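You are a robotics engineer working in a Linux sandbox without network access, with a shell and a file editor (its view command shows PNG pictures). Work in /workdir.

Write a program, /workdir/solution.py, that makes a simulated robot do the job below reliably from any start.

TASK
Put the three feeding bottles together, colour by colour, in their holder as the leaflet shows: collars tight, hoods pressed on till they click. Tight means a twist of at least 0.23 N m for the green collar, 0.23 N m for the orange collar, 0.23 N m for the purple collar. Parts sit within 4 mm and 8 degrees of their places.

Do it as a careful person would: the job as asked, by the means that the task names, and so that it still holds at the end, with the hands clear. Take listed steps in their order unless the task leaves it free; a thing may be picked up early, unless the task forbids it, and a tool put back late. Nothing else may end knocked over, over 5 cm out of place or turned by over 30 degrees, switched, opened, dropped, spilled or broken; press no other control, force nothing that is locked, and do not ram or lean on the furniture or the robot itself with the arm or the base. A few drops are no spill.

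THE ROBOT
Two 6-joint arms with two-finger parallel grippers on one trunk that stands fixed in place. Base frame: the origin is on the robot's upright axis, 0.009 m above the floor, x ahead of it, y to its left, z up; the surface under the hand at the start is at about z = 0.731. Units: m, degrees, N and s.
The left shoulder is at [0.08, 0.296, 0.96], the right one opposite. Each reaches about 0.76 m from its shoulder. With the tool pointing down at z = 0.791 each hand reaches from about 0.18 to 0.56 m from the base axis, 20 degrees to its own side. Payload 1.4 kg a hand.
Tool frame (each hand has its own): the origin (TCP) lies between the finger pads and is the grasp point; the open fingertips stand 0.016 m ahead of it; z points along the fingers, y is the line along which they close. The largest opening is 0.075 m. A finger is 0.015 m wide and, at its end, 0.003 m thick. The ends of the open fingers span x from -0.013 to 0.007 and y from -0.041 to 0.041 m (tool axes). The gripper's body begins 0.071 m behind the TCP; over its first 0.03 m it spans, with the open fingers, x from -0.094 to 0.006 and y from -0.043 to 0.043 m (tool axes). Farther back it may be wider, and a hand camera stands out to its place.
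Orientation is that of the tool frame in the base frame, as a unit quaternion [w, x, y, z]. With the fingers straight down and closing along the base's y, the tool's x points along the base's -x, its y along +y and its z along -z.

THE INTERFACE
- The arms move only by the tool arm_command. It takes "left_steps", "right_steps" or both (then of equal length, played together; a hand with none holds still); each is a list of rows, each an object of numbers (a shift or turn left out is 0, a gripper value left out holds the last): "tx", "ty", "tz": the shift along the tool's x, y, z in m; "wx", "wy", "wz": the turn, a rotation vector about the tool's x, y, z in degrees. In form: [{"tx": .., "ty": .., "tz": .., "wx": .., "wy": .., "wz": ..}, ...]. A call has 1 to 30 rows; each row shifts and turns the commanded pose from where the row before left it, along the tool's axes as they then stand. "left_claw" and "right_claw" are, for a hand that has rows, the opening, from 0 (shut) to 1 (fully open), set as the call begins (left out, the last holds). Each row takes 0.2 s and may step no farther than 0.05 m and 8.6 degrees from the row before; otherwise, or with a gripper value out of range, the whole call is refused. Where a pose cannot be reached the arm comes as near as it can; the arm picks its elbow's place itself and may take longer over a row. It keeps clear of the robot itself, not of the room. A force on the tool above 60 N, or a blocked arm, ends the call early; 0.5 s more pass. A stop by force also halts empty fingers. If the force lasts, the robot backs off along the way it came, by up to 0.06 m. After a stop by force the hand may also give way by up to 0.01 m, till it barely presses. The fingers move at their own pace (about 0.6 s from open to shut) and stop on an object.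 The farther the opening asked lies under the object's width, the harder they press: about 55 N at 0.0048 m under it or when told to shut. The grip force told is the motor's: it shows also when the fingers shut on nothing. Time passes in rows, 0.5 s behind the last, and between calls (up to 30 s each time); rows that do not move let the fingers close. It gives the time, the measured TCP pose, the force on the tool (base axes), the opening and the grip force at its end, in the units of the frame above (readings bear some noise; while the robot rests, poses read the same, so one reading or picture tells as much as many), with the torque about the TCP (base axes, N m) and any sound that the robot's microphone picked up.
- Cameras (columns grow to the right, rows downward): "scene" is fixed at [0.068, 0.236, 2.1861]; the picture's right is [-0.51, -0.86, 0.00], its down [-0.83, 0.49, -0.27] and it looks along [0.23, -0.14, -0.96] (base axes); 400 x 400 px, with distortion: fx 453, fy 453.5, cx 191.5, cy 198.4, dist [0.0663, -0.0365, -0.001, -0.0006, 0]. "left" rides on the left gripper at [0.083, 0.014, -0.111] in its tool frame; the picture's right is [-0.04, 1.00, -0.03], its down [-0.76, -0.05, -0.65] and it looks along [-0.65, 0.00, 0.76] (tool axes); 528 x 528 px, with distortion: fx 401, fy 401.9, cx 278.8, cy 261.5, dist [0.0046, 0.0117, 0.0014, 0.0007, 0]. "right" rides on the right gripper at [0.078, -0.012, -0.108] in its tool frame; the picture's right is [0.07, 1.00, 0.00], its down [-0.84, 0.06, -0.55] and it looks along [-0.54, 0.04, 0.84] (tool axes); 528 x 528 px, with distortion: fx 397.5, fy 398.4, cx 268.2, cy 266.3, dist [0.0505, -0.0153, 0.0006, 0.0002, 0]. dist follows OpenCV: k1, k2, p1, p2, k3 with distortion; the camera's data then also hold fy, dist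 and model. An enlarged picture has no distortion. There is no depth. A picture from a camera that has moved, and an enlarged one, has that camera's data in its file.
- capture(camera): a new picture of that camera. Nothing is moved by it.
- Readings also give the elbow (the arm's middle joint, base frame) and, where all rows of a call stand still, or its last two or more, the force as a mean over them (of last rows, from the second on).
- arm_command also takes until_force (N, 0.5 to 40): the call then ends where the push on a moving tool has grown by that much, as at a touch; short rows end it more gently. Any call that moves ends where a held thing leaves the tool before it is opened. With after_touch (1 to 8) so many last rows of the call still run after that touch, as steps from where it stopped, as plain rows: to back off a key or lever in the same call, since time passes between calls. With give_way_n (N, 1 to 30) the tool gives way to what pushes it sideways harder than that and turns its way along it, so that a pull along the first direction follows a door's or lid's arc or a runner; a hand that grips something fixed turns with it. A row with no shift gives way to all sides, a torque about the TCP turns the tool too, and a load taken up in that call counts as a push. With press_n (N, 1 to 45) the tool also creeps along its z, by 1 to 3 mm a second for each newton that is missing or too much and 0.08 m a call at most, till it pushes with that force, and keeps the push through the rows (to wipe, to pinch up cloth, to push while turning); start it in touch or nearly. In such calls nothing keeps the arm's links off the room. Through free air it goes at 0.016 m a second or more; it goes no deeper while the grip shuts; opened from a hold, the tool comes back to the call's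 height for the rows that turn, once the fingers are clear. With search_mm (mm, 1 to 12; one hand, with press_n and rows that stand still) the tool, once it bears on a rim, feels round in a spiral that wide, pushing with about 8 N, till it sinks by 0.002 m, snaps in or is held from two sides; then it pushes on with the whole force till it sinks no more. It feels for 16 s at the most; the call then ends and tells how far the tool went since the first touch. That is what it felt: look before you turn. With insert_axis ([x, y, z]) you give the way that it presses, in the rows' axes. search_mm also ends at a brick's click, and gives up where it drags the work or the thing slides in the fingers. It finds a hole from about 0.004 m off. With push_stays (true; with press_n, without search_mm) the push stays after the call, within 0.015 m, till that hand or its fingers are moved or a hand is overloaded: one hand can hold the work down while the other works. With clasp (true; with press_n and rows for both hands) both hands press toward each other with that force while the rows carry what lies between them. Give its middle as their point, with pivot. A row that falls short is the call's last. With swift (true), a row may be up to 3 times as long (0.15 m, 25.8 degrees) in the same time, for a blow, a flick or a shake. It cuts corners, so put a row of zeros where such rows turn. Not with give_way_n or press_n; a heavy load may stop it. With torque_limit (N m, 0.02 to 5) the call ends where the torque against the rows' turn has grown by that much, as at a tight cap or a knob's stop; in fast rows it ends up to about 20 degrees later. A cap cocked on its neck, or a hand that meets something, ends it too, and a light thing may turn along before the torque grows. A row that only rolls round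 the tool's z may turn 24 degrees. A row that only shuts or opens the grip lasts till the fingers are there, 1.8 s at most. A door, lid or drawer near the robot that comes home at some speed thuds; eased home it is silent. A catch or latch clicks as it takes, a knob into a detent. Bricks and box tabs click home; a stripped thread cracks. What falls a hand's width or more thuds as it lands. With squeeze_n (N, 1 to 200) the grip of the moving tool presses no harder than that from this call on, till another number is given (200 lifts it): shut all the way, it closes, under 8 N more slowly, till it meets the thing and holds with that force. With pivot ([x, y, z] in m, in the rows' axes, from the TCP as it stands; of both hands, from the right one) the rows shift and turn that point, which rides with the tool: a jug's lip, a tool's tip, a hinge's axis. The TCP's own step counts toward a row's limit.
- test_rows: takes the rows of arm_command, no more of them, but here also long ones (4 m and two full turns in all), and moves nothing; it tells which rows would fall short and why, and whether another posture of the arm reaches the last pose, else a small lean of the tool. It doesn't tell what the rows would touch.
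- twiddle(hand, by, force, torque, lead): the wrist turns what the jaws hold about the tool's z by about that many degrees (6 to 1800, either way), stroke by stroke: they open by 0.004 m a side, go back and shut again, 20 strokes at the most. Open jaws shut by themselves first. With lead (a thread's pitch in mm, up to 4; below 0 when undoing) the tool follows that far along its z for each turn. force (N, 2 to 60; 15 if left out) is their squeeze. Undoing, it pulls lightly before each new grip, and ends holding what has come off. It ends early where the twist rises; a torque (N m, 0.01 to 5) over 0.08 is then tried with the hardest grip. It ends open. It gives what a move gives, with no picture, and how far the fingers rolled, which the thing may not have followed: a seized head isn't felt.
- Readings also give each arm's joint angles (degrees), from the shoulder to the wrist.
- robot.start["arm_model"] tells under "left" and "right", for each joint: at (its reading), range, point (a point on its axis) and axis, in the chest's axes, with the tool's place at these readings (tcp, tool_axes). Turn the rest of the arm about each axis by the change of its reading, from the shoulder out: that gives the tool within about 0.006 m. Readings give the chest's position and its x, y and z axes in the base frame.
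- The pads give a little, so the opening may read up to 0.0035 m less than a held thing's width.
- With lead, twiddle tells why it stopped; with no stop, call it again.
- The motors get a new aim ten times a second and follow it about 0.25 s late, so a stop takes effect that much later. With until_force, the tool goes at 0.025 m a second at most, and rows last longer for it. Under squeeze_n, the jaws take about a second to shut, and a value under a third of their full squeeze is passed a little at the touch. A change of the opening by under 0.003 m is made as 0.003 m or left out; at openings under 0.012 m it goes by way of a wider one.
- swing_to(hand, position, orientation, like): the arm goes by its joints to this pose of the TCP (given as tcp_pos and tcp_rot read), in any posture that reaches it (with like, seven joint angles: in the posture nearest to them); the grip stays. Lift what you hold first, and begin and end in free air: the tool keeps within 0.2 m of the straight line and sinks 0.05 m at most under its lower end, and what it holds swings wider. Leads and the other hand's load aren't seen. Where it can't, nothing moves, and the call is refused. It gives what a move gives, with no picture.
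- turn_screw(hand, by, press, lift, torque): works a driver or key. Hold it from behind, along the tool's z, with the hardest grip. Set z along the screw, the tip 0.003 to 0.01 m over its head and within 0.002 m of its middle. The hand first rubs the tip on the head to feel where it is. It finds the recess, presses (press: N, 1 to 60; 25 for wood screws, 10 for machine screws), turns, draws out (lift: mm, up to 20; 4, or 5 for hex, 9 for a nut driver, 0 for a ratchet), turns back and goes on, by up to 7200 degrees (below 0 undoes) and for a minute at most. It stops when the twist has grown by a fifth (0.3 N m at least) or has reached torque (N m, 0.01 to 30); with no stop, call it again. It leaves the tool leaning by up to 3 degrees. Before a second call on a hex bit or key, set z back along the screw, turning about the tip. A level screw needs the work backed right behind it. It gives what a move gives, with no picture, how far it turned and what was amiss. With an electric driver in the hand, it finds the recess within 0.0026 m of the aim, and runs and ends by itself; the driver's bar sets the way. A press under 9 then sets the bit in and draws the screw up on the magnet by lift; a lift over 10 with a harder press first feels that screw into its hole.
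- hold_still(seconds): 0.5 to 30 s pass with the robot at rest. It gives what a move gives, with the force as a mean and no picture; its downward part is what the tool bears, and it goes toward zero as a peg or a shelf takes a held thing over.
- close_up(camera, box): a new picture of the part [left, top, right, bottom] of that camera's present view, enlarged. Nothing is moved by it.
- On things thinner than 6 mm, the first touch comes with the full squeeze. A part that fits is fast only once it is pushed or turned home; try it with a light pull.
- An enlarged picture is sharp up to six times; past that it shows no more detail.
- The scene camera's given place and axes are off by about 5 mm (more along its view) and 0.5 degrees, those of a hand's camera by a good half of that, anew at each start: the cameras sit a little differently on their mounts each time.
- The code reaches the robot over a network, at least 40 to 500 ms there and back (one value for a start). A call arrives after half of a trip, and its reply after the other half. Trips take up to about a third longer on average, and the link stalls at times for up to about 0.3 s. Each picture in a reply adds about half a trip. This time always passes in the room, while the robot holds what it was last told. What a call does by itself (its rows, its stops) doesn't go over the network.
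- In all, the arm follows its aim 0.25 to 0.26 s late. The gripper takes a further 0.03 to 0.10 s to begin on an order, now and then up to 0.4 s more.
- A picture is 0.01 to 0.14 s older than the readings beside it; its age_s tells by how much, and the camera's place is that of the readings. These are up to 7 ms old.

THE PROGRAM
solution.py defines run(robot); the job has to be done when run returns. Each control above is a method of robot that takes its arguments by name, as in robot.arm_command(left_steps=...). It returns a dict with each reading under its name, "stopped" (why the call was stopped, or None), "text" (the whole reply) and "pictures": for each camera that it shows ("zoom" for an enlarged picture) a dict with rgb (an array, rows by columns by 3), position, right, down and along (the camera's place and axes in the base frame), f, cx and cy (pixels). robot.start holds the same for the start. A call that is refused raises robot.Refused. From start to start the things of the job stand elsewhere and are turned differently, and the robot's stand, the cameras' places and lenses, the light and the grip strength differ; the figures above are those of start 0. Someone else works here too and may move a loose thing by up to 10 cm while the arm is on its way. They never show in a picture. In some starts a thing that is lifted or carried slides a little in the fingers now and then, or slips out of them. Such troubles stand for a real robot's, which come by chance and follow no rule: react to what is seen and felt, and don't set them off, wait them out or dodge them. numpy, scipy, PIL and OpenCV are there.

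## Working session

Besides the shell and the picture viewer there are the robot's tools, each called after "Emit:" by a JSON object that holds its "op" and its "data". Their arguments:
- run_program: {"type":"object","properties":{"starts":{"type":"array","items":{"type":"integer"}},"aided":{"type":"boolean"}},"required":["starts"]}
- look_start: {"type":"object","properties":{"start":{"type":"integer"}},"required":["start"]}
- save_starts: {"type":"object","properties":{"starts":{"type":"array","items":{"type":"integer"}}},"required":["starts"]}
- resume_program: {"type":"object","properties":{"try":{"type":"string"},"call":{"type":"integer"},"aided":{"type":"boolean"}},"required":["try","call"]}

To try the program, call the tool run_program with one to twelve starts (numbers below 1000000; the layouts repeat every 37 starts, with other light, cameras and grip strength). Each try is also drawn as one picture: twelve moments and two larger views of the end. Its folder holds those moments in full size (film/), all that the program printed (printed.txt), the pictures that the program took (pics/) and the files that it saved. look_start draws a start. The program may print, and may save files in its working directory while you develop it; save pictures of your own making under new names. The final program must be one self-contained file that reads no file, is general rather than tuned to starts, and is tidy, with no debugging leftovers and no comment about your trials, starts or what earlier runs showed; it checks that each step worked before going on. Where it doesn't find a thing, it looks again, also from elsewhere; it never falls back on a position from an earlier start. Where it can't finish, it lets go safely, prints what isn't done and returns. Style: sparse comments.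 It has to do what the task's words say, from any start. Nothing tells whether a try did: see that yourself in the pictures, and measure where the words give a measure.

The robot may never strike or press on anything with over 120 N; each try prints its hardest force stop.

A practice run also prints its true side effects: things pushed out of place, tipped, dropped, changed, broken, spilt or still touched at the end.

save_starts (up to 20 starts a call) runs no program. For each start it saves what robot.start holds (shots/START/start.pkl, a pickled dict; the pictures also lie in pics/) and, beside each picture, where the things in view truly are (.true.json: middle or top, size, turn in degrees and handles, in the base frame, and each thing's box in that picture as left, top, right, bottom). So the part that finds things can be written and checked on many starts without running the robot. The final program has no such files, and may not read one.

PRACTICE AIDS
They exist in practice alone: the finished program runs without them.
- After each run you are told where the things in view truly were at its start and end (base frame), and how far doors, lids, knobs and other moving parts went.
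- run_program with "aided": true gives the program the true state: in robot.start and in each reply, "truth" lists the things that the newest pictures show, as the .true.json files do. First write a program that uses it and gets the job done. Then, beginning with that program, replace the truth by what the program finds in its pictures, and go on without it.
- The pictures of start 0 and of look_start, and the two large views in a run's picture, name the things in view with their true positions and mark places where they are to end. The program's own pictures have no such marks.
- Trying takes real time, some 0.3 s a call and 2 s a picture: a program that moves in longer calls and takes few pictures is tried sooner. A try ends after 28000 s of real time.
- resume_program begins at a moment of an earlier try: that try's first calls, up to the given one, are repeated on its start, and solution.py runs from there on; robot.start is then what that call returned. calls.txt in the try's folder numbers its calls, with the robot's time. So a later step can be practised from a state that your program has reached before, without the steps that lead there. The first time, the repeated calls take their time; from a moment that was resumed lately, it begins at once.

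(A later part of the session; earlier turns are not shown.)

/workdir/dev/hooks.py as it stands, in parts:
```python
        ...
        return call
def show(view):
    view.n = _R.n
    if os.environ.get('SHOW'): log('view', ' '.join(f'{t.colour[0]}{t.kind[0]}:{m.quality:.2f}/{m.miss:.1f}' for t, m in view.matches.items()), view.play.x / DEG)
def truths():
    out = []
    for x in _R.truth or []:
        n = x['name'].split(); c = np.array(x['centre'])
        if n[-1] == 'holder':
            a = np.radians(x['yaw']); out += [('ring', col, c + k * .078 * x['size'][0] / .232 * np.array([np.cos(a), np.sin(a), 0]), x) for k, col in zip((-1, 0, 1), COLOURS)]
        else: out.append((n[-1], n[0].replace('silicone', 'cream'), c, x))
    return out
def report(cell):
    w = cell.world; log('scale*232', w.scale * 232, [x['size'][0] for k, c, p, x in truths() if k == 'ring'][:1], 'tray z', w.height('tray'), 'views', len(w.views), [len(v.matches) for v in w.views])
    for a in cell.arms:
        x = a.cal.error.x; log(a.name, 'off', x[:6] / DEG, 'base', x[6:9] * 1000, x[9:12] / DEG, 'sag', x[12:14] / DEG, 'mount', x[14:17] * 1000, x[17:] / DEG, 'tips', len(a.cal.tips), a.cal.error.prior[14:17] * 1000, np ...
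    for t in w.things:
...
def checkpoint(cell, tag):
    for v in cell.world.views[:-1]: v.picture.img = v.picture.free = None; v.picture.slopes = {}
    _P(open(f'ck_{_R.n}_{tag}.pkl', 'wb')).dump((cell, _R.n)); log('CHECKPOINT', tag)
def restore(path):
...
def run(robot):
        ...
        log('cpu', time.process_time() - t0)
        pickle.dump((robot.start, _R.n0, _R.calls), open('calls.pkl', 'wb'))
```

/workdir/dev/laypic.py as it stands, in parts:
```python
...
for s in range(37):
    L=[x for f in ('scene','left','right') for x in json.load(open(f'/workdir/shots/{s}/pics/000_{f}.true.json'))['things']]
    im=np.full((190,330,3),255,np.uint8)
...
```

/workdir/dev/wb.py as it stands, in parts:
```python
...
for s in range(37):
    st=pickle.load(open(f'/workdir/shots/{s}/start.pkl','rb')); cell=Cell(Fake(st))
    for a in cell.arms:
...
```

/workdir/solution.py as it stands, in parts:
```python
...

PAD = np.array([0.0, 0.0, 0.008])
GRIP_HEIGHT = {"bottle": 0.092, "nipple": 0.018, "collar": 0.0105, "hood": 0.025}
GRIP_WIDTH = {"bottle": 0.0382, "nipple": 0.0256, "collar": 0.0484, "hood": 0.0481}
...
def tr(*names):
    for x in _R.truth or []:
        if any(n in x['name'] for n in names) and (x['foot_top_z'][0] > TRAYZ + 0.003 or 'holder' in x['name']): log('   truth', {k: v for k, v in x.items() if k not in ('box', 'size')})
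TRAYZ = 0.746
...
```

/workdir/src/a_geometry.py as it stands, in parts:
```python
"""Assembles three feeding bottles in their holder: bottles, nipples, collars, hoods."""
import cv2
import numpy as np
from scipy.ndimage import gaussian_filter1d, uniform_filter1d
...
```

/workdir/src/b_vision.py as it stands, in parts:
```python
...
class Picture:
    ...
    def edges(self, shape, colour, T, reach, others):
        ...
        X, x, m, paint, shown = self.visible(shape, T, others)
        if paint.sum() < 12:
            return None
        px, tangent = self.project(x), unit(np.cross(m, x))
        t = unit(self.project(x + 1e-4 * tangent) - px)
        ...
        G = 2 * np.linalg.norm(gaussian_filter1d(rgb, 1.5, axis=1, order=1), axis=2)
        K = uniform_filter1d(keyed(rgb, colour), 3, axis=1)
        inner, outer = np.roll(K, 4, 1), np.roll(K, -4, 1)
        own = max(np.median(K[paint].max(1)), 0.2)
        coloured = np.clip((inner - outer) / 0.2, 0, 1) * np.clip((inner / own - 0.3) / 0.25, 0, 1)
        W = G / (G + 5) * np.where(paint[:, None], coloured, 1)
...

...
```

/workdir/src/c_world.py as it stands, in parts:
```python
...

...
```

View /workdir/tmp/a.png

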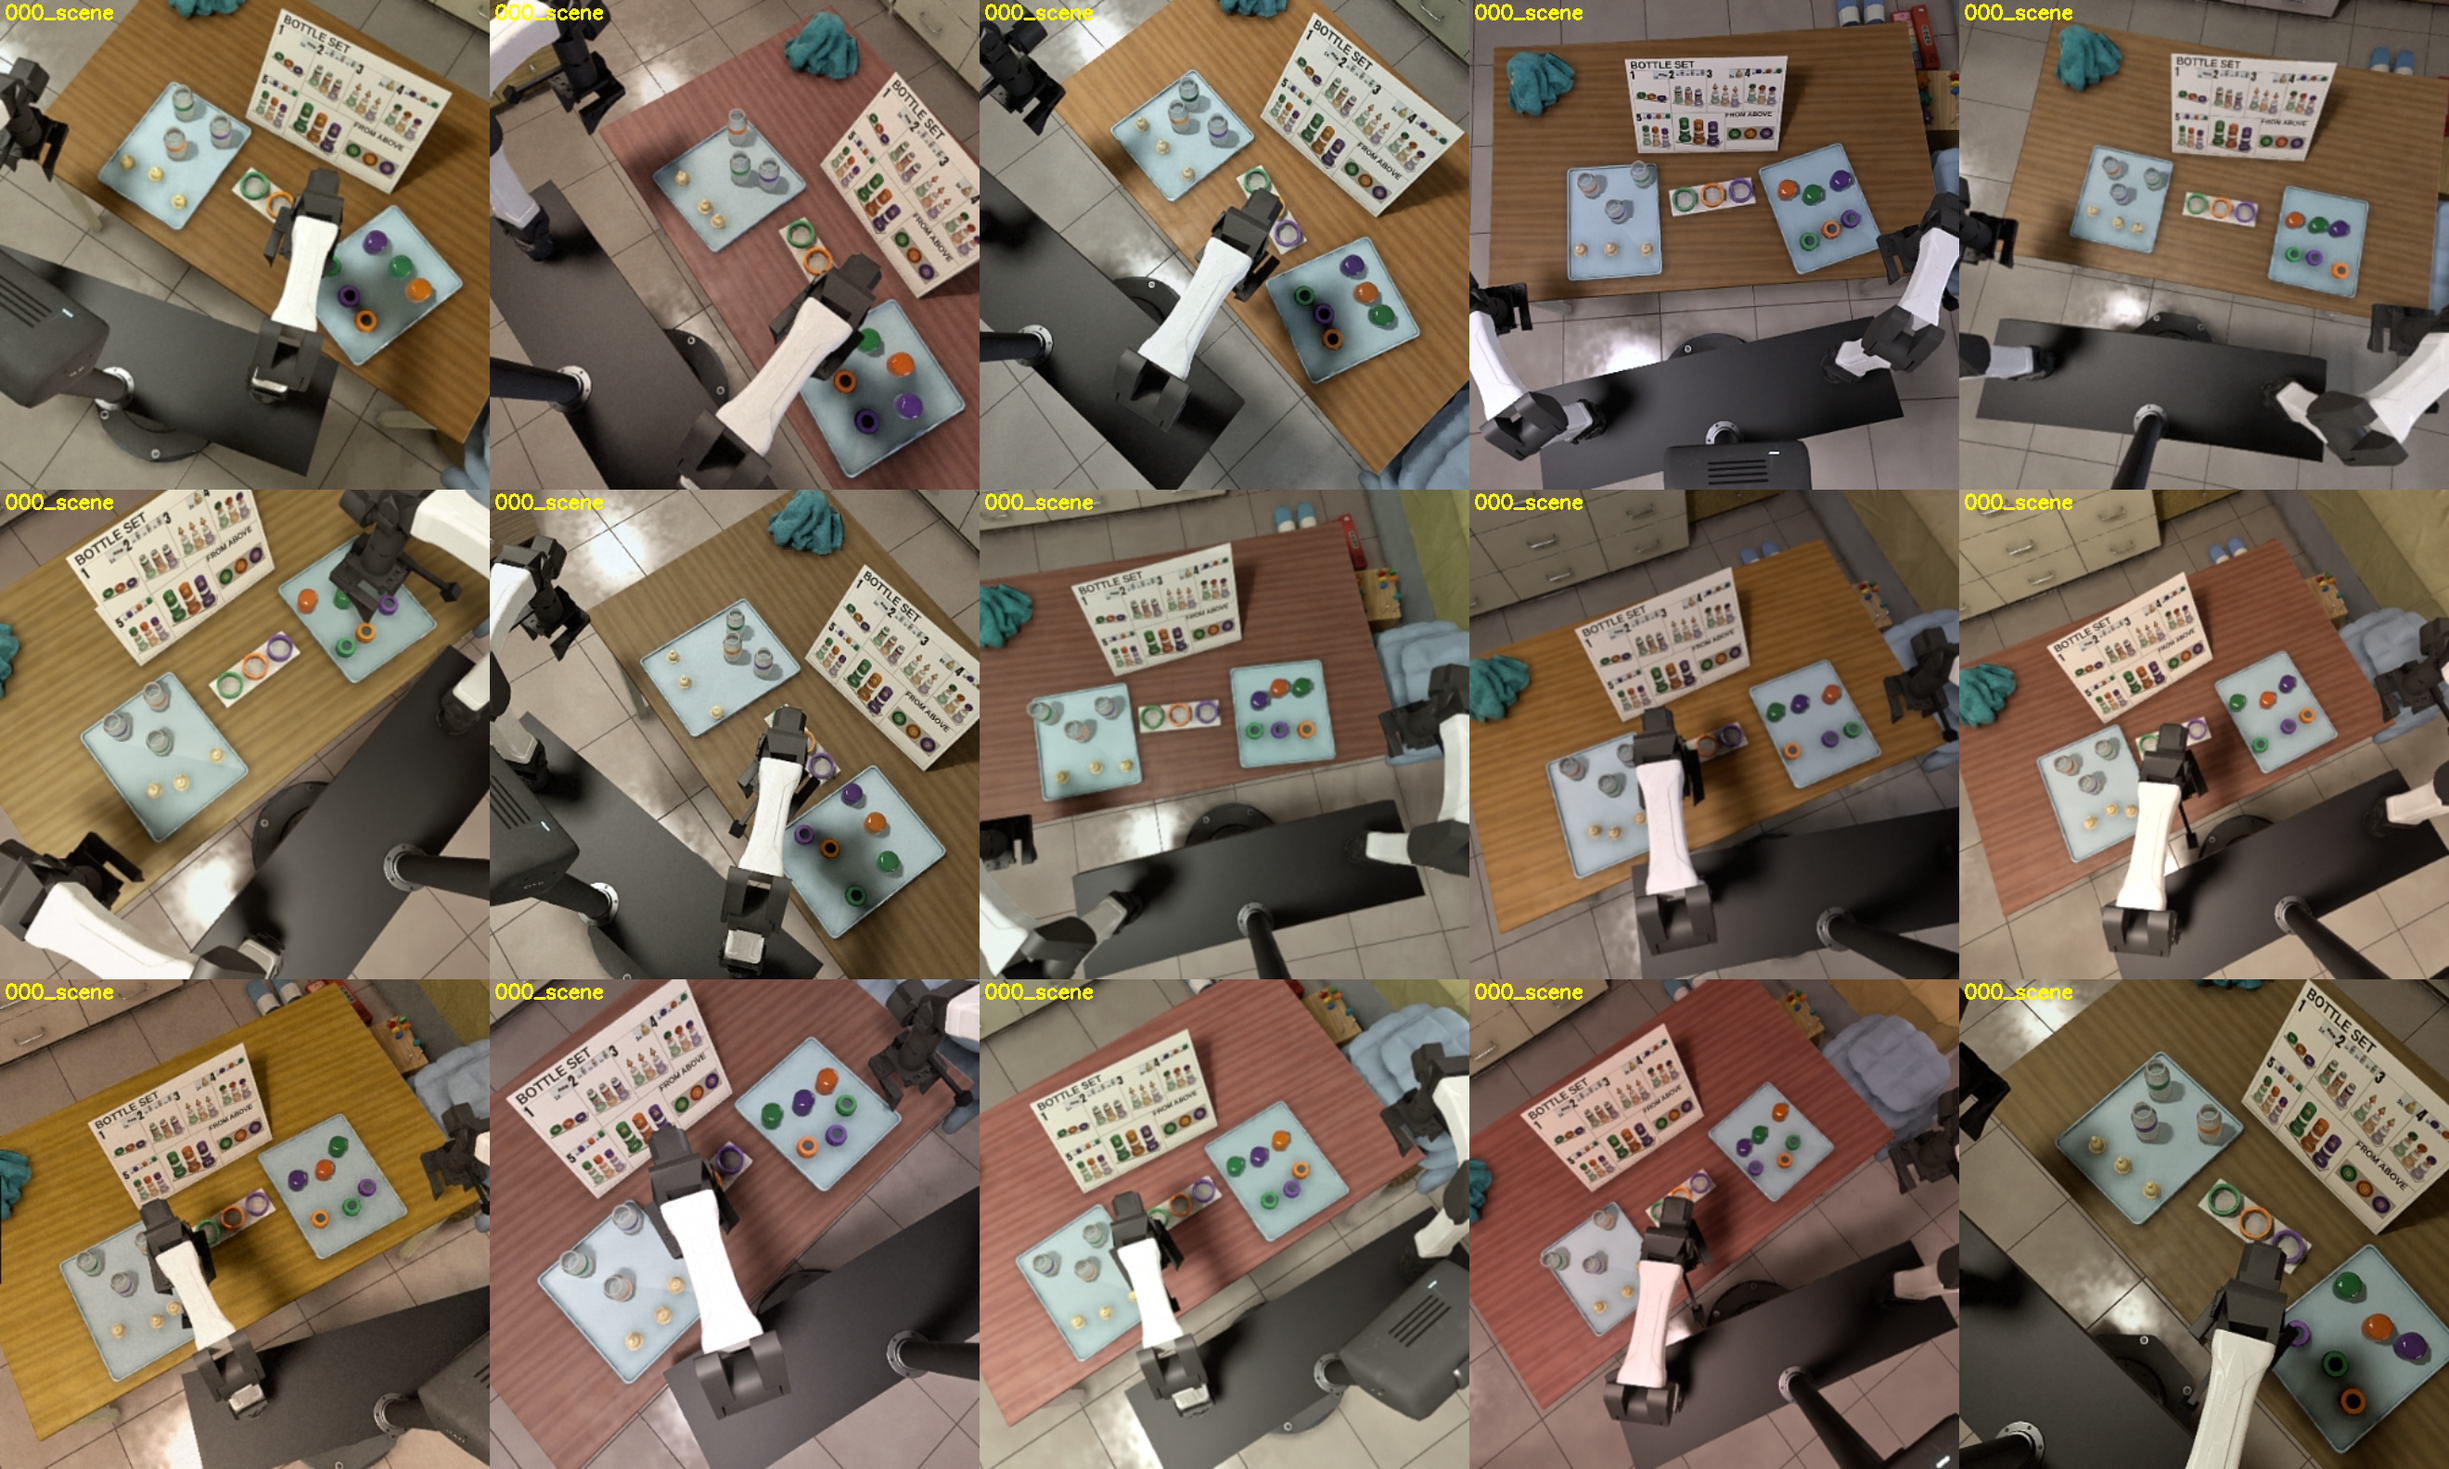

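```bash
cd /workdir && cp -r src tmp/src_v1 && python3 - <<'E'
import re
def sub(f,a,b,n=1):
    s=open(f).read(); assert s.count(a)>=1,(f,a); open(f,'w').write(s.replace(a,b) if n==0 else s.replace(a,b,n))
def between(f,a,b,new):
    s=open(f).read(); i=s.index(a); j=s.index(b,i) if b else len(s); open(f,'w').write(s[:i]+new+s[j:])
W='src/c_world.py'
between(W,'class Thing:','class Calibration:','''class Thing:
    """A part or ring. With a level it stands upright there and is a landmark; with a carrier it rides on that."""

    def __init__(self, kind, colour):
        self.kind, self.colour, self.shape = kind, colour, SHAPES[kind]
        self.place, self.R, self.level, self.carrier = None, np.eye(3), None, None

    def __str__(self):
        return self.kind if self.kind == "nipple" else f"{self.colour} {self.kind}"

    @property
    def p(self):
        return self.place.x + self.carrier.p if self.carrier else self.place.x

    @property
    def T(self):
        return pose(self.p, self.R)

    @property
    def middle(self):
        return apply(self.T, self.shape.middle)


''')
sub(W,'''    def others(self, things):
        return [(t.shape, self.seen(t.T)) for t in things]
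''','''    def standing(self, shape, x, level):
        """The pose of an upright shape on a level, if its middle is seen toward x."""
        lift = shape.middle * self.world.scale
        return pose(self.on_level(x, self.world.height(level) + lift[2]) - lift)

    def others(self, but=None):
        held = [(self.load.thing.shape, self.tool @ self.load.T)] if self.load and self.load.thing is not but else []
        return [(shape, self.seen(T)) for shape, T in [(t.shape, t.T) for t in self.world.things if t is not but] + held]
''')
sub(W,'''    def __init__(self, world, cal, pic, opening):
        self.world, self.cal = world, cal''','''    def __init__(self, world, cal, pic, opening, load):
        self.world, self.cal, self.load = world, cal, load''')
sub(W,'''        self.matches = {}

    @property
    def tool''','''        self.matches, self.missed = {}, []

    @property
    def tool''')
between(W,'    def all(self, kind','    def adjust','''    def remove(self, thing):
        """Takes a thing off the map; the views so far keep it as it stood."""
        former = copy.copy(thing)
        for view in self.views:
            if thing in view.matches:
                view.matches[former] = view.matches.pop(thing)
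        self.things = [t for t in self.things if t is not thing]

    def put(self, thing, T, level=None, carrier=None):
        self.remove(thing)
        thing.place = Unknown(T[:3, 3] - (carrier.p if carrier else 0), [1.0] * 3)
        thing.R, thing.level, thing.carrier = np.eye(3) if level else T[:3, :3], level, carrier
        self.things.append(thing)

''')
between(W,'    def register(self',None,'''    def register(self, view, reach=10):
        """Matches the landmarks where they are expected in a view and adjusts everything to it."""
        picture, things, others = view.picture, self.things, view.others()
        marks = [i for i, t in enumerate(things) if t.level and picture.visible(*others[i])[-1] > 0.3]
        if marks:
            total = sum(picture.scores(things[i].shape, things[i].colour, others[i][1], reach,
                                       others[:i] + others[i + 1:]) for i in marks)
            by = 2 * (np.array(cv2.minMaxLoc(cv2.GaussianBlur(total, (0, 0), reach / 12))[3]) - reach)
            turn = picture.shift(np.mean([unit(others[i][1][:3, 3]) for i in marks], 0), by * (total.max() > 0.03))
            others[:len(things)] = [(shape, turn @ T) for shape, T in others[:len(things)]]
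        fits = {things[i]: picture.fit(things[i].shape, things[i].colour, others[i][1], others[:i] + others[i + 1:],
                                       reaches=(reach / 2, 3, 2, 2)) for i in marks}
        view.fits = fits  #DEV
        view.matches = {t: m for t, m in fits.items() if m.quality > 0.5 and m.shown > 0.25}
        if view not in self.views:
            self.views.append(view)
        self.adjust(1, 5)
        self.adjust(2)
        self.prune()
        view.missed = [t for t, m in fits.items() if t not in view.matches and m.shown > 0.55]

    def sweep(self, view, thing, level, riders=()):
        """Searches a whole view for an upright thing; riders are shapes that stand on it, with their heights."""
        picture, shape, peaks, taken, found = view.picture, thing.shape, [], [], []
        grid = np.array([(u, v) for u in range(44, picture.size[0], 88) for v in range(44, picture.size[1], 88)])
        for ray in picture.rays(grid):
            T = view.standing(shape, ray, level)
            if flat(T[:3, 3], view.camera[:3, 3]) < 0.6:
                peaks += picture.peaks(shape, thing.colour, view.seen(T), 28, count=3)
        for score, T in sorted(peaks, key=lambda p: -p[0]):
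            T = view.standing(shape, apply(T, shape.middle), level)
            if score < 0.06 or len(taken) == (9 if thing.kind == "nipple" else 5):
                break
            if all(flat(T[:3, 3], p) > 0.012 for p in taken):
                taken.append(T[:3, 3])
                others = [(rider, view.seen(pose(UP * rise) @ T)) for rider, rise in riders]
                match = picture.fit(shape, thing.colour, view.seen(T), others, lean=0.04)
                T = view.standing(shape, apply(match.T, shape.middle), level)
                size = np.linalg.norm(view.seen(T)[:3, 3]) / np.linalg.norm(match.T[:3, 3])
                if match.quality > 0.5 and match.shown > (0.3 if riders else 0.55) and 0.85 < size < 1.17:
                    found.append(match)
        return found


''')
sub('src/a_geometry.py','import cv2\n','import copy\n\nimport cv2\n')
V='src/b_vision.py'
sub(V,'''        if paint.sum() < 12:
            return None
''','''        if (paint.sum() if colour else len(paint)) < 12:
            return None
''')
sub(V,'''        K = uniform_filter1d(keyed(rgb, colour), 3, axis=1)
        inner, outer = np.roll(K, 4, 1), np.roll(K, -4, 1)
        own = max(np.median(K[paint].max(1)), 0.2)
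        coloured = np.clip((inner - outer) / 0.2, 0, 1) * np.clip((inner / own - 0.3) / 0.25, 0, 1)
        W = G / (G + 5) * np.where(paint[:, None], coloured, 1)
''','''        W, own = G / (G + 5), None
        if colour:
            K = uniform_filter1d(keyed(rgb, colour), 3, axis=1)
            inner, outer = np.roll(K, 4, 1), np.roll(K, -4, 1)
            own = max(np.median(K[paint].max(1)), 0.2)
            W[paint] *= (np.clip((inner - outer) / 0.2, 0, 1) * np.clip((inner / own - 0.3) / 0.25, 0, 1))[paint]
''')
sub(V,'''        skin, area = shape.skin(inv(T)[:3, 3])
        area = area * self.open_to(apply(T, skin), others)
        filled = area @ (keyed(self.at(self.img, self.project(apply(T, skin))), colour) > 0.35 * own)
        match.quality = np.average(good, weights=1 + paint) * filled / (area.sum() + 1e-9)
''','''        match.quality = np.average(good, weights=1 + paint)
        if colour:
            skin, area = shape.skin(inv(T)[:3, 3])
            area = area * self.open_to(apply(T, skin), others) + 1e-12
            match.quality *= np.average(keyed(self.at(self.img, self.project(apply(T, skin))), colour) > 0.35 * own,
                                        weights=area)
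''')
K='src/e_look.py'
sub(K,'''arm.name)["pictures"][arm.name], arm.opening)''','''arm.name)["pictures"][arm.name], arm.opening,
                    arm.load)''')
between(K,'    def look(self','    def viewpoint','''    def look(self, arm, reach=10):
        view = self.snap(arm)
        self.world.register(view, reach)
        del self.world.views[self.surveyed:-24]
        arm.read, arm.play = view.read, view.play.x
        show(view)  #DEV
        return view

''')
sub(K,'''Arm(robot, "right")
''','''Arm(robot, "right")
        self.parts = {kind: [Thing(kind, "cream" if kind == "nipple" else c) for c in COLOURS] for kind in SHAPES}
        self.stacks = [[ring] for ring in self.parts["ring"]]
        self.surveyed = 100
''')
between(K,'    def adopt(self',None,'''    def lost(self, things):
        return [t for t in things if t not in self.world.things]

    def sightings(self, view, things):
        found = []
        for thing in {str(t): t for t in things}.values():
            stack = next((s for s in self.stacks if s[0] is thing), [thing])
            level = "holder" if thing.kind == "ring" else "tray"
            riders = [(t.shape, t.p[2] - thing.p[2]) for t in stack[1:]]
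            found += [(thing, view, match, level) for match in self.world.sweep(view, thing, level, riders)]
        return found

    def adopt(self, sightings, things):
        """Enters the likeliest sighting of each lost thing into the map."""
        world = self.world
        spots = [view.standing(t.shape, apply(match.T, t.shape.middle), level)[:3, 3] for t, view, match, level in sightings]
        support = [match.quality + 0.04 * min(3, sum(str(t) == str(like) and flat(p, spot) < 0.02 and m.quality > 0.58
                                                     for (t, _, m, _), p in zip(sightings, spots)))
                   for (like, _, match, _), spot in zip(sightings, spots)]
        for i in np.argsort(support)[::-1]:
            like, view, match, level = sightings[i]
            thing = next((t for t in self.lost(things) if str(t) == str(like)), None)
            apart = all(flat(t.p, spots[i]) > 0.8 * (t.shape.radius + like.shape.radius) for t in world.things)
            if thing and apart and support[i] > 0.73:
                world.put(thing, pose(spots[i]), level)
                view.matches[thing] = match
                log('adopt', thing, thing.p, match.quality, support[i])  #DEV
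        world.adjust(3, 5)

    def scan(self, arm, things):
        """Looks over the arm's side of the table till the things are found."""
        views, sightings = [], []
        for bearing, far, turn in ((0, 0.3, 0), (-40, 0.38, 0), (-5, 0.45, 0), (-10, 0.2, 0), (-45, 0.55, 0),
                                   (30, 0.27, 0), (-40, 0.22, 0), (15, 0.5, 0), (5, 0.22, 60), (-20, 0.6, 0),
                                   (0, 0.42, 45), (-30, 0.45, -45)):
            point = np.r_[(arm.base + rot(UP * bearing * arm.side * DEG) @ [far, 0, 0])[:2], self.world.height("tray")]
            if not self.visit(arm, point, 0.45, turn, 0):
                continue
            views.append(self.look(arm, 16 if any(v.matches for v in self.world.views if v.cal is arm.cal) else 40))
            sightings += self.sightings(views[-1], self.lost(things))
            self.adopt(sightings, things)
            if not self.lost(things) and sum(t.kind == "ring" for v in views for t in v.matches) >= 3:
                return
        raise Trouble("not found: " + ", ".join(map(str, self.lost(things) or ["the holder"])))

    def calibrate(self, arm, things):
        """Looks at known things in very different postures, which brings out the arm's errors."""
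        wishes = ((0.3, 45, 20, 0), (0.28, -45, 25, 0), (0.26, 0, 5, -60), (0.28, 0, 10, 60), (0.25, 0, 40, 0))
        for wish, group in zip(wishes, [things] * 3 + [self.parts["ring"]] * 2):
            if self.visit(arm, np.mean([t.middle for t in group], 0), *wish):
                self.look(arm, 16)
        for view in [v for v in self.world.views if v.cal is arm.cal]:
            self.world.register(view)

    def survey(self):
        world, parts = self.world, self.parts
        for arm in self.arms:
            arm.anchor()
        for arm, things in ((self.left, parts["bottle"] + parts["nipple"]), (self.right, parts["collar"] + parts["hood"])):
            self.park(self.other(arm))
            self.scan(arm, parts["ring"] + things)
            centre = parts["ring"][1].p
            world.bench = pose(centre, rot(UP * 0.7 * np.arctan2(centre[1], centre[0])))
            self.calibrate(arm, things)
        left, right = (np.median([t.p for t in parts[kind]], 0) for kind in ("nipple", "collar"))
        world.bench = pose(parts["ring"][1].p, rot(UP * np.arctan2(right[0] - left[0], left[1] - right[1])))
        self.aisle = (left + right) / 2
        self.surveyed = len(world.views)


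''')
E
cat > src/f_job.py <<'E'
# ---------------------------------------------------------------- handling

PAD = np.array([0.0, 0.0, 0.008])
KINDS = ("bottle", "nipple", "collar", "hood")
GRIP_HEIGHT = {"bottle": 0.092, "nipple": 0.018, "collar": 0.0105, "hood": 0.025}
GRIP_WIDTH = {"bottle": 0.0382, "nipple": 0.0256, "collar": 0.0484, "hood": 0.0481}
SQUEEZE = {"bottle": 35, "nipple": 12, "collar": 200, "hood": 35}
SEAT = {"bottle": 0.0, "nipple": 0.096, "collar": 0.0935, "hood": 0.1024}
HOVER = {"bottle": 0.032, "nipple": 0.016, "collar": 0.054, "hood": 0.045}
SCREWED_DOWN = 0.088
TIGHT = 0.23


class Job(Cell):
    def grip(self, kind, tilt):
        """The pose in the tool frame of a thing that is taken with the fingers leaning by tilt degrees."""
        return inv(pose(UP * GRIP_HEIGHT[kind] * self.world.scale, attitude(0, tilt * DEG)) @ pose(-PAD))

    def gape(self, thing):
        return min(OPEN, GRIP_WIDTH[thing.kind] * self.world.scale + 0.022)

    def stances(self, arm, thing, held, p, hover, turns):
        """Tool poses that have a thing upright at p, with their joints' room and their clearance."""
        bearing = np.arctan2(*(p - arm.base)[1::-1])
        lead = np.arctan2(*inv(held)[1::-1, 1]) - np.pi / 2
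        T = np.array([pose(p, rot(UP * (bearing + a * DEG - lead))) @ inv(held) for a in turns])
        above = np.array([pose(UP * h) @ T for h in (0, hover / 2, hover)])
        ignore = [t for t in self.world.things if t is thing or flat(t.p, p) < 0.01]
        return (T, slack(arm.cal.joints(above)).min(0) / DEG,
                self.clearance(arm, above, self.gape(thing), ignore).min(0))

    def stance(self, arm, thing, held, p):
        turns = np.arange(-100, 101, 10)
        T, room, gap = self.stances(arm, thing, held, p, 0.06, turns)
        cost = (turns / 50) ** 2 + (np.maximum(14 - room, 0) / 5) ** 2 + (np.maximum(0.012 - gap, 0) / 0.003) ** 2
        cost[(room < 0) | (gap < -0.002)] = np.inf
        return cost.min(), T[np.argmin(cost)]

    def plan(self, thing, start, end):
        """The cost, arm and grip of the easiest way to take a thing from one place to another."""
        options = []
        for arm in self.arms:
            for tilt in range(-5, 56, 5):
                held = self.grip(thing.kind, tilt)
                cost = (tilt / 20) ** 2 + self.stance(arm, thing, held, start)[0]
                options.append((cost + (self.stance(arm, thing, held, end)[0] if cost < np.inf else 0), arm, held))
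        return min(options, key=lambda o: o[0])

    def hover(self, arm, thing, held, p, height):
        cost, T = self.stance(arm, thing, held, p)
        log('hover', arm.name, thing, p, cost, arm.cal.joints(T) / DEG)  #DEV
        if cost == np.inf:
            raise Trouble(f"the {arm.name} arm can't get there with the {thing}")
        self.park(self.other(arm))
        self.go(arm, pose(UP * (height + 0.02)) @ T, None if arm.load else self.gape(thing))
        arm.glide(pose(UP * height) @ T, 0.008)
        return (T @ held)[:3, :3]

    def rise(self, arm, height):
        arm.glide(pose(UP * height) @ arm.tool, 0.012)

    def shut(self, arm, thing):
        arm.jaws(0, SQUEEZE[thing.kind])
        width = GRIP_WIDTH[thing.kind] * self.world.scale
        st(arm, f'shut {width:.4f}')  #DEV
        if not width - (0.012 if thing.kind == "nipple" else 0.004) < arm.opening < width + 0.004:
            arm.jaws(self.gape(thing))
            raise Trouble(f"the {thing} wasn't gripped right")

    def pick(self, arm, thing, held):
        height = (thing.shape.height - GRIP_HEIGHT[thing.kind]) * self.world.scale + 0.025
        R = self.hover(arm, thing, held, thing.p, height)
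        if thing not in self.look(arm).matches:
            raise Trouble(f"the {thing} isn't where it was")
        T = pose(thing.p, R) @ inv(held)
        arm.glide(pose(UP * 0.012) @ T, 0.006)
        arm.settle(T)
        self.shut(arm, thing)
        grip = inv(arm.tool) @ pose(thing.p, R)
        self.snap(arm); keep(self, arm, thing, grip)  #DEV
        self.world.remove(thing)
        arm.load = Load(thing, centred(grip))
        self.rise(arm, 0.04)

    def regard_load(self, arm, view):
        """Sees how the thing now lies in the fingers."""
        thing, was, best = arm.load.thing, arm.load.T, (0.0, arm.load.T)
        keep(self, arm, thing, was)  #DEV
        for colour in (None, thing.colour):
            match = view.picture.fit(thing.shape, colour, view.seen(view.tool @ was), lean=0.05)
            T = inv(view.tool) @ view.placed(match.T)
            log('held', thing, colour, match.quality, match.shown, (T[:3, 3] - was[:3, 3]) * 1000, swing(was[:3, 2], T[:3, 2]) / DEG)  #DEV
            best = max(best, (match.quality, T), key=lambda b: b[0])
        if best[0] > 0.6:
            arm.load = Load(thing, centred(best[1]))

    def lower(self, arm, where, height, marks=()):
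        """Brings the load down till it bears on its place, which where() tells, and gives the tool's pose there."""
        thing = arm.load.thing
        R = self.hover(arm, thing, arm.load.T, where(), height + 0.008)
        view = self.look(arm)
        self.regard_load(arm, view)
        if marks and not any(t in view.matches for t in marks):
            raise Trouble(f"the place for the {thing} isn't where it was")
        p = where()
        T = pose(p, R) @ inv(arm.load.T)
        arm.settle(pose(UP * height) @ T, tries=2)
        arm.settle(pose(UP * min(0.022, height / 2)) @ T, tries=2 if thing.kind == "nipple" else 1)
        arm.glide(T, 0.002)
        for size in (0, 0.002, 0.004):
            ring = [size * np.array([np.cos(a), np.sin(a), 0]) for a in np.arange(12 if size else 0) * 0.9]
            path = [arm.aim_for(pose(d) @ T, -4 * UP, p) for d in ring + [np.zeros(3)]]
            arm.follow(arm.shaken(arm.ramp(path[0], 3) + path[1:]))
            st(arm, f'push {size}', T)  #DEV
            if (arm.tool @ arm.load.T)[2, 3] < p[2] + 0.0018:
                return T
        self.snap(arm)  #DEV
        arm.glide(T)
        self.rise(arm, height)
        raise Trouble(f"the {thing} doesn't go down into its place")

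    def release(self, arm, T):
        thing = arm.load.thing
        arm.glide(T)
        arm.jaws(self.gape(thing))
        arm.load = None
        self.rise(arm, (thing.shape.height - GRIP_HEIGHT[thing.kind]) + (0.05 if thing.kind == "collar" else 0.025))

    def spots(self):
        """Free places on the bare table between the trays."""
        bench, z = self.world.bench[:3, :3], self.world.height("table")
        places = [np.r_[(self.aisle + bench @ [ahead, aside, 0])[:2], z]
                  for ahead in (0, -0.025, -0.05) for aside in (0, -0.04, 0.04)]
        return [p for p in places if all(flat(p, t.middle) > 0.09 for t in self.world.things)]

    def set_down(self, arm, p):
        thing = arm.load.thing
        T = self.lower(arm, lambda: p, 0.016)
        self.world.put(thing, pose(p), "table")
        self.release(arm, T)
        self.look(arm)

    def seat(self, stack, kind):
        return stack[:2][-1].p + UP * SEAT[kind] * self.world.scale

    def fetch(self, stack, kind):
        """Takes up the next part for a stack; if one arm can't do it all, it first goes by way of the table."""
        free = [t for t in self.parts[kind] if t.colour in ("cream", stack[0].colour) and not any(t in s for s in self.stacks)]
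        thing, end = min(free, key=lambda t: flat(t.p, self.left.base)), self.seat(stack, kind)
        cost, arm, held = self.plan(thing, thing.p, end)
        log('plan', thing, cost)  #DEV
        if cost > 9:
            ways = [(self.plan(thing, thing.p, p), self.plan(thing, p, end), p) for p in self.spots()]
            first, second, p = min(ways, key=lambda w: w[0][0] + w[1][0])
            log('relay', first[0], second[0], p)  #DEV
            if max(first[0], second[0]) + 3 < cost:
                self.pick(first[1], thing, first[2])
                self.set_down(first[1], p)
                cost, arm, held = self.plan(thing, thing.p, end)
        self.pick(arm, thing, held)
        return arm

    def misfit(self, view, thing):
        """How well a part is seen on its stack, and how far it is off sideways, in height and in lean."""
        match = max((view.picture.fit(thing.shape, colour, view.seen(thing.T), view.others(thing), 0.05, (8, 5, 3, 2))
                     for colour in (None, thing.colour)), key=lambda m: m.quality)
        T = view.placed(match.T)
        log('misfit', thing, match.quality, match.shown, (T[:3, 3] - thing.p) * 1000, swing(UP, T[:3, 2]) / DEG)  #DEV
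        return match.quality, flat(T[:3, 3], thing.p), T[2, 3] - thing.p[2], np.arccos(min(T[2, 2], 1))

    def install(self, stack, kind):
        world = self.world
        arm = next((a for a in self.arms if a.load), None) or self.fetch(stack, kind)
        thing = arm.load.thing
        marks = [t for s in self.stacks for t in s] if kind == "bottle" else stack[:2]
        T = self.lower(arm, lambda: self.seat(stack, kind), HOVER[kind] * world.scale, marks)
        p = self.seat(stack, kind)
        if kind == "hood":
            self.click(arm, T, p)
        if kind == "bottle":
            world.put(thing, pose(p), "holder")
        else:
            world.put(thing, pose(p), carrier=stack[1])
            world.put(stack[1], stack[1].T, "holder")
        stack.append(thing)
        self.release(arm, T)
        self.misfit(self.look(arm), thing)

    def click(self, arm, T, p):
        for force in (10, 16, 24, 32, 40, 48):
            reply = arm.follow(arm.ramp(arm.pressing(T, force), 4))
            st(arm, f'press {force}', T)  #DEV
            if heard(reply, "snap", "click"):
                break
        arm.follow(arm.ramp(arm.pressing(T, 3), 5))

    def wrench_plan(self, collar, p):
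        """The arm, tool pose and range of turns that suit screwing at p."""
        options, turns = [], np.arange(-60, 61, 5)
        for arm in self.arms:
            for tilt in range(0, 51, 5):
                T, room, gap = self.stances(arm, collar, self.grip("collar", tilt), p, 0.01, turns)
                ok = np.r_[False, (room > 8) & (gap > 0.002), False]
                for i, j in np.flatnonzero(np.diff(ok)).reshape(-1, 2):
                    cost = ((tilt - 10) / 15) ** 2 + 200 / (turns[j - 1] - turns[i] + 1) + 30 * flat(p, arm.base)
                    options.append((cost, arm, tilt, turns[j - 1], turns[i]))
        if not options:
            raise Trouble(f"the {collar} is out of reach")
        return min(options, key=lambda o: o[0])[1:]

    def tighten(self, stack):
        world, (ring, bottle, _, collar) = self.world, stack[:4]
        rise = UP * (SCREWED_DOWN - 0.001) * world.scale
        arm, tilt, first, last = self.wrench_plan(collar, bottle.p + rise)
        log('wrench', arm.name, tilt, first, last, flat(bottle.p, arm.base))  #DEV
        held = self.grip("collar", tilt)
        self.hover(arm, collar, held, bottle.p + rise, 0.06)
        if not any(t in self.look(arm).matches for t in (bottle,)):
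            raise Trouble(f"the {bottle} isn't where it was")
        T = self.stances(arm, collar, held, bottle.p + rise, 0, [0])[0][0]
        foot = bottle.p

        def at(turn, lean=0):
            A = turned(T, UP * turn * DEG, foot)
            edge = foot + A[:3, 1] * 0.023
            return pose(UP * 0.023 * np.sin(lean * DEG)) @ turned(A, np.cross(UP, A[:3, 1]) * lean * DEG, foot + UP * 0.012), edge

        def turn(a, b, force, step=7):
            path = [arm.pressing(at(x)[0], force) for x in np.linspace(a, b, int(abs(a - b) / step) + 2)[1:]]
            arm.follow(path)
            st(arm, f'turn {b} f{force}', at(b)[0])  #DEV
            return arm.moment[2]

        arm.glide(pose(UP * 0.03) @ at(first)[0], 0.006)
        total, push = 0, 18
        while total < 1200:
            arm.settle(at(first)[0], 0.002)
            self.shut(arm, collar)
            arm.follow(arm.ramp(arm.pressing(at(first)[0], push), 3))
            stop = last + (15 if total + first - last > 400 else 0)
            twist = turn(first, stop, push)
            total += first - last
            if stop > last:
                for force in (30, 40, 52):
                    arm.follow(arm.ramp(arm.pressing(at(stop)[0], force), 4))
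                twist = min(turn(stop, stop - 8, 52, 3), turn(stop - 8, last, 52, 3))
            arm.follow(arm.ramp(arm.pressing(at(last)[0], 2), 6 if stop > last else 3))
            arm.glide(at(last)[0])
            arm.jaws(self.gape(collar))
            self.snap(arm); brief(str(collar), collar.colour + ' feed', 'holder')  #DEV
            if twist > TIGHT + 0.1:
                break
            arm.follow(arm.shaken([arm.aim_for(at(x)[0]) for x in np.linspace(last, first, int((first - last) / 10) + 2)[1:]])[:-10])
        world.put(collar, pose(bottle.p + UP * SCREWED_DOWN * world.scale), carrier=bottle)
        world.put(bottle, bottle.T, "holder")
        self.rise(arm, 0.06)
        self.misfit(self.look(arm), collar)

    def attempt(self, step, *details):
        for _ in range(2):
            try:
                return step(*details)
            except Trouble as trouble:
                print(trouble)
                log('TROUBLE', trouble)  #DEV
                checkpoint(self, 'trouble')  #DEV
        raise Trouble("gave up")

    def assemble(self):
        for i, kind in enumerate(KINDS):
            for stack in self.stacks:
                if len(stack) == i + 1:
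                    self.attempt(self.install, stack, kind)
            checkpoint(self, kind)  #DEV
            if kind == "collar":
                for stack in self.stacks[::-1]:
                    self.attempt(self.tighten, stack)
                checkpoint(self, 'tight')  #DEV
        for arm in self.arms:
            self.park(arm)


def centred(T):
    """A held thing's pose, brought into the plane midway between the fingers."""
    return pose(T[:3, 3] * [1, 0, 1], rot(swing(T[:3, 2], unit(T[:3, 2] * [1, 0, 1]))) @ T[:3, :3])


def heard(reply, *sounds):
    return any(line.startswith("heard") and sound in line for line in reply["text"].split("\n") for sound in sounds)


def run(robot):
    job = Job(robot)
    job.survey()
    report(job)  #DEV
    checkpoint(job, 'survey')  #DEV
    job.assemble()
E
python3 - <<'E'
def sub(f,a,b,n=1):
    s=open(f).read(); assert s.count(a)>=1,(f,a); open(f,'w').write(s.replace(a,b,n))
sub('/workdir/src/d_arm.py','''    def rows(self, path):''','''    def pressing(self, T, force):
        """The aim for pressing down with the pads at T: as hard as asked, or as the soft joints allow."""
        at = T[:3, 3]
        lever = (at - chain(self.base, self.cal.joints(T))[1][3]) * [1, 1, 0]
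        way = unit(lever) * np.clip(3 * (np.linalg.norm(lever) - 0.04), 0, 0.14) - UP
        give = np.linalg.norm((self.tcp(self.aim_for(T, force * way, at)) - self.tcp(self.aim_for(T)))[:3, 3])
        return self.aim_for(T, force * way * min(1, 0.21 / give), apply(T, PAD))

    def ramp(self, q, rows):
        return [self.aim + (q - self.aim) * (i + 1) / rows for i in range(rows)]

    def rows(self, path):''')
sub('/workdir/src/d_arm.py','OPEN = 0.075\n','OPEN = 0.075\nPAD = np.array([0.0, 0.0, 0.008])\n')
sub('/workdir/src/f_job.py','PAD = np.array([0.0, 0.0, 0.008])\n','')
H='/workdir/dev/hooks.py'
s=open(H).read(); i=s.index('def show(view)'); j=s.index('def truths')
s=s[:i]+'''def show(view):
    view.n = _R.n
    log('view', ' '.join(f'{t.colour[0]}{t.kind[0]}:{m.quality:.2f}' + (f'/{m.miss:.1f}' if t in view.matches else f'!{m.shown:.1f}') for t, m in view.fits.items()), view.play.x / DEG)
def st(arm, tag, T=None):
    t = arm.tool
    log(tag, *(('err', (t[:3, 3] - T[:3, 3]) * 1000, np.round(rotvec(t[:3, :3] @ T[:3, :3].T) / DEG, 1)) if T is not None else ()), 'gap %.3f' % np.linalg.norm((arm.tcp(arm.aim) - arm.tcp(arm.read))[:3, 3]), 'F', arm.force, 'M', arm.moment, 'open', round(arm.opening * 1000, 1), arm.reply[arm.name + '_finger_force'])
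def brief(*names):
    out = []
    for x in _R.truth or []:
        if any(n in x['name'] for n in names): out.append(f"{x['name'].split()[-1]} {x['centre'][:2]} z{x['foot_top_z'][0]} yaw{x['yaw']} tilt{x['tilt']} ")
    if out: log('   T', *out)
_KEPT = []
def keep(cell, arm, thing, T):
    _KEPT.append((_R.n, thing.kind, thing.colour, T, arm.cal.mount, cell.world.scale, np.median(arm.cal.casts[:12], 0), arm.tool)); brief(thing.kind if thing.kind == 'nipple' else thing.colour + (' feed' if thing.kind == 'bottle' else ' ' + thing.kind))
'''+s[j:]
s=s.replace('''    for v in cell.world.views[:-1]: v.picture.img = v.picture.free = None; v.picture.slopes = {}
''','''    for v in cell.world.views[:-1]: v.picture.img = v.picture.free = None; v.picture.slopes = {}
''')
s=s.replace("        pickle.dump((robot.start, _R.n0","        pickle.dump(_KEPT, open('kept.pkl', 'wb'))\n        pickle.dump((robot.start, _R.n0")
open(H,'w').write(s)
E
./build.sh dev; python3 -m pyflakes solution.py 2>/dev/null | head
cat > dev/sim.py <<'E'
# offline smoke test: a kinematic robot that renders the shapes
from lib import *
import sys
def smoke(ck_run):
    pass
E
cat > dev/plan_all.py <<'E'
from lib import *
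import json
def log(*a): pass
for s in range(37):
    start=pickle.load(open(f'/workdir/shots/{s}/start.pkl','rb'))
    job=Job(Fake(start)); w=job.world
    L={(x['name'],round(x['centre'][1],2)):x for f in ('scene','left','right') for x in json.load(open(f'/workdir/shots/{s}/pics/000_{f}.true.json'))['things']}.values()
    h=[x for x in L if 'holder' in x['name']][0]; w.common.x[:]=h['size'][0]/.232,h['foot_top_z'][0]+.004
    a=np.radians(h['yaw'])
    for k,r in zip((-1,0,1),job.parts['ring']): w.put(r,pose(np.r_[np.array(h['centre'][:2])+k*.078*w.scale*np.array([np.cos(a),np.sin(a)]),w.height('holder')]),'holder')
    for x in L:
        n=x['name'].split()
        if n[-1] in KINDS:
            t=[t for t in job.lost(job.parts[n[-1]]) if t.colour in(n[0],'cream')][0]; w.put(t,pose(np.r_[x['centre'][:2],w.height('tray')]),'tray')
    left,right=(np.mean([t.p for t in job.parts[k] if t.place],0) for k in('nipple','collar'))
    w.bench=pose(job.parts['ring'][1].p,rot(UP*np.arctan2(right[0]-left[0],left[1]-right[1]))); job.aisle=(left+right)/2
    lf=[x for x in L if 'leaflet' in x['name']]
    out=[f'{s} n{len(job.spots())} b{np.arctan2(w.bench[1,0],w.bench[0,0])/DEG:.0f}'+(f"/{lf[0]['yaw']+90:.0f}" if lf else '')]
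    tl=lambda held:round(np.arccos(-held[2,2])/DEG)
    for kind in KINDS:
        for st_,t in zip(job.stacks,job.parts[kind]):
            end=job.seat(st_,kind)
            if t.place:
                c,arm,held=job.plan(t,t.p,end); o=f'{arm.name[0]}{tl(held)}:{c:.0f}'
                if c>9:
                    f,g,p=min([(job.plan(t,t.p,p),job.plan(t,p,end),p) for p in job.spots()],key=lambda w:w[0][0]+w[1][0],default=(None,)*3)
                    if f and max(f[0],g[0])+3<c: o+=f'({f[1].name[0]}{tl(f[2])}:{f[0]:.0f},{g[1].name[0]}{tl(g[2])}:{g[0]:.0f})'
                out.append(o)
            w.put(t,pose(end)); st_.append(t)
        if kind=='collar':
            for st_ in job.stacks:
                try: arm,ti,a,b=job.wrench_plan(st_[3],st_[1].p+UP*.087*w.scale); out.append(f'[{arm.name[0]}{ti} {a-b}]')
                except Trouble: out.append('[X]')
        out.append('|')
    print(*out)
E
cd dev; time python3 plan_all.py
```

```text
0 n9 b4 l15:1 l15:1 l25:2 | l15:1 l20:1 l25:2 | l20:1 r40:8 r30:3 [l10 120] [l15 120] [l25 100] | l35:4 r40:4 r30:2 |
1 n9 b-13 l45:5 r45:5 r45:6 | l45:12(l10:0,r20:1) r30:3 r15:1 | r20:1 r10:1 r5:0 [r15 120] [r10 120] [r10 120] | r20:2 r15:1 r10:0 |
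2 n9 b-1 l35:3 l25:2 l30:2 | l25:2 l25:2 l35:3 | l30:2 r40:14(r5:2,l25:4) r30:3 [l20 120] [l25 110] [l30 80] | l5:inf(r5:1,l25:2) r45:6 r35:3 |
3 n9 b-3 l35:3 l40:4 l50:6 | l30:2 l40:4 r40:5 | r40:11(r0:1,l30:5) r35:3 r25:2 [l25 80] [r30 70] [r25 90] | r45:5 r35:3 r30:2 |
4 n9 b7 l5:0 l15:1 l25:2 | l10:0 l15:1 l25:3 | l40:5 r35:3 l25:2 [l10 120] [l10 120] [l20 90] | r45:6 r35:4 r25:2 |
5 n8 b-12/-15 l20:1 l30:2 r35:3 | l25:2 r25:2 r5:0 | r5:1 r0:1 r0:0 [r10 120] [r10 120] [r10 120] | r10:0 r5:0 r10:1 |
6 n9 b-1 l35:3 l45:5 l55:8 | l40:4 r40:6 r30:2 | r35:4 r25:2 r15:1 [l35 60] [r25 110] [r10 120] | r40:4 r30:2 r20:1 |
7 n9 b-5 l15:1 l25:2 l35:3 | l20:2 l25:2 r30:2 | r20:1 r10:1 r5:1 [l10 120] [r10 120] [r10 120] | r25:2 r15:1 r10:1 |
8 n9 b11 l10:0 l15:1 | l10:0 l15:1 l25:3 | l40:6 r35:3 l25:2 [l10 120] [l10 120] [r20 110] | r45:7 r35:3 r25:2 |
9 n9 b4 l5:0 l10:0 l15:1 | l5:0 l10:0 l20:1 | r30:3 r20:1 r10:1 [l15 120] [l15 120] [r15 120] | r30:3 r20:1 r15:1 |
10 n9 b3 l10:0 l15:1 l20:1 | l10:0 l15:1 l20:2 | r35:4 r20:1 r10:0 [l10 120] [l10 120] [r10 120] | r40:5 r25:2 r15:1 |
11 n9 b13 l0:0 l10:0 l5:0 | l0:0 l5:0 l10:0 | l40:6 l5:1 l25:2 [l10 120] [l10 120] [l10 120] | l25:2 l5:inf(r10:0,l5:0) l35:3 |
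12 n9 b12 l5:0 l10:0 l20:1 | l5:1 l10:1 r30:3 | r30:2 r20:1 r10:0 [l10 120] [l10 120] [r10 120] | r30:3 r25:2 r15:1 |
13 n9 b7/5 l0:0 l5:0 l10:0 | l5:0 l5:1 l10:0 | l40:7 l5:0 r25:2 [l10 120] [l10 120] [l10 120] | l20:1 l35:3 r25:2 |
14 n6 b13/11 l5:0 l5:0 l15:1 | l5:0 l10:0 l15:2 | l20:1 l35:3 r25:2 [l10 120] [l10 120] [l10 120] | r45:6 r35:3 r30:2 |
15 n9 b9 l15:1 l25:2 l35:3 | l20:2 l25:2 l35:3 | l5:inf(r5:3,l20:5) r40:7 r35:4 [l15 120] [l20 50] [r30 60] | l5:inf(r25:2,l20:1) r40:5 r35:3 |
16 n9 b2 l20:1 l20:1 l25:2 | l15:1 l20:1 l25:2 | l25:2 r40:9(r0:2,l20:4) r30:2 [l10 120] [l15 110] [l25 100] | l45:6 r45:6 r35:3 |
17 n9 b18 l15:1 l25:2 l35:3 | l15:1 l25:2 l35:3 | l5:inf(r15:4,l15:4) r40:13(r5:3,l25:5) r35:4 [l10 120] [l20 90] [r35 70] | l5:inf(r40:5,l15:1) r45:7 r40:4 |
18 n9 b-8 l55:8 l5:inf(l30:2,r25:2) r55:8 | l5:inf(l25:2,r35:3) r40:6 r25:2 | r35:4 r25:3 r15:1 [r30 50] [r20 90] [r10 120] | r35:5 r25:2 r20:1 |
19 n9 b-7 l55:8 l55:8 l5:inf(l25:2,r25:2) | l45:12(l15:1,r40:4) l5:inf(l15:1,r35:3) r30:2 | r40:6 r35:3 r25:2 [l45 60] [r30 70] [r25 90] | r45:5 r35:3 r30:2 |
20 n9 b15 l25:2 l10:0 l20:1 | l10:0 l15:2 l20:1 | l25:2 l10:1 l40:8 [l10 120] [l10 120] [l15 110] | l5:inf(r40:4,l10:0) l45:6 l30:2 |
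21 n9 b-9 l40:4 l35:3 l45:5 | l30:2 r40:4 r20:1 | r20:1 r10:1 r5:1 [r15 120] [r15 120] [r15 120] | r20:1 r15:1 r10:1 |
22 n9 b-9 l30:2 l40:4 l50:6 | l35:3 r30:2 r10:0 | r15:1 r5:0 r5:0 [r10 120] [r10 120] [r10 120] | r15:1 r10:1 r10:1 |
23 n7 b-10/-8 l20:1 l20:1 l25:2 | l25:2 l25:2 r15:1 | r15:4 r5:0 r0:0 [r10 120] [r10 120] [r10 120] | r20:1 r10:0 r5:0 |
24 n9 b-10 l20:1 l30:2 l45:5 | l20:1 l35:3 r30:2 | r20:1 r15:1 r10:0 [l15 120] [r10 120] [r10 120] | r20:2 r15:1 r15:1 |
25 n9 b-5 l40:4 l50:7 l5:inf(l20:1,r20:1) | l40:7 r45:15(l15:1,r30:2) r35:3 | r35:5 r30:3 r20:1 [r40 40] [r25 90] [r20 120] | r35:4 r30:2 r25:2 |
26 n9 b-2 l15:1 l20:1 l30:2 | l15:1 l25:3 r20:1 | r25:2 r10:0 r5:0 [l10 120] [r10 120] [r10 120] | r25:2 r15:1 r10:0 |
27 n9 b4 l5:0 l10:0 l15:1 | l5:0 l10:0 l15:1 | l35:4 l20:2 r20:1 [l10 120] [l10 120] [l10 120] | r40:7 r30:2 r20:1 |
28 n9 b16/12 l0:0 l0:0 l5:0 | l0:11 l0:1 | l20:1 l10:1 r25:2 [l10 120] [l10 120] [l10 120] | l30:2 l15:1 r25:2 |
29 n9 b12 l10:0 l20:1 l30:3 | l10:1 l20:2 r20:1 | r30:4 r20:1 r10:0 [l10 120] [r15 120] [r10 120] | r30:2 r20:1 r15:1 |
30 n9 b-2/-4 l20:1 l35:3 l45:5 | l25:2 r25:2 r10:0 | r10:0 r5:0 r5:0 [r10 120] [r10 120] [r10 120] | r15:2 r10:1 r5:1 |
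31 n9 b-14 l45:5 l45:5 l55:8 | l40:4 l45:16(l0:0,r25:2) r35:3 | r35:4 r25:2 r15:1 [l40 70] [r25 110] [r10 120] | r35:3 r25:2 r20:1 |
32 n9 b18/11 l5:0 l10:0 l15:1 | l5:0 l10:0 l20:1 | l5:inf(r0:2,l5:2) l25:2 l35:3 [l10 120] [l10 120] [l15 120] | l35:3 r45:6 r40:4 |
33 n9 b8 l15:1 l25:2 l35:3 | l15:1 l25:2 r35:3 | r40:7 r35:4 r25:2 [l10 120] [l20 70] [r20 90] | r40:5 r30:3 r25:2 |
34 n9 b-5 l20:1 l25:2 l30:2 | l10:0 l20:1 l30:2 | l40:6 r30:4 r25:2 [l10 120] [l15 120] [r20 110] | r40:4 r30:2 r25:2 |
35 n9 b-11 l40:4 l35:3 l40:4 | l30:2 l35:3 l40:4 | l40:6 r35:4 r25:2 [l30 80] [r30 30] [r25 110] | r45:7 r35:3 r25:2 |
36 n7 b13/12 l5:0 l10:0 l20:1 | l5:1 l10:2 r30:2 | r30:3 r15:1 r10:0 [l10 120] [l10 120] [r10 120] | r30:3 r20:1 r10:0 |
real	3m3.769s
user	3m0.679s
sys	0m0.216s
```

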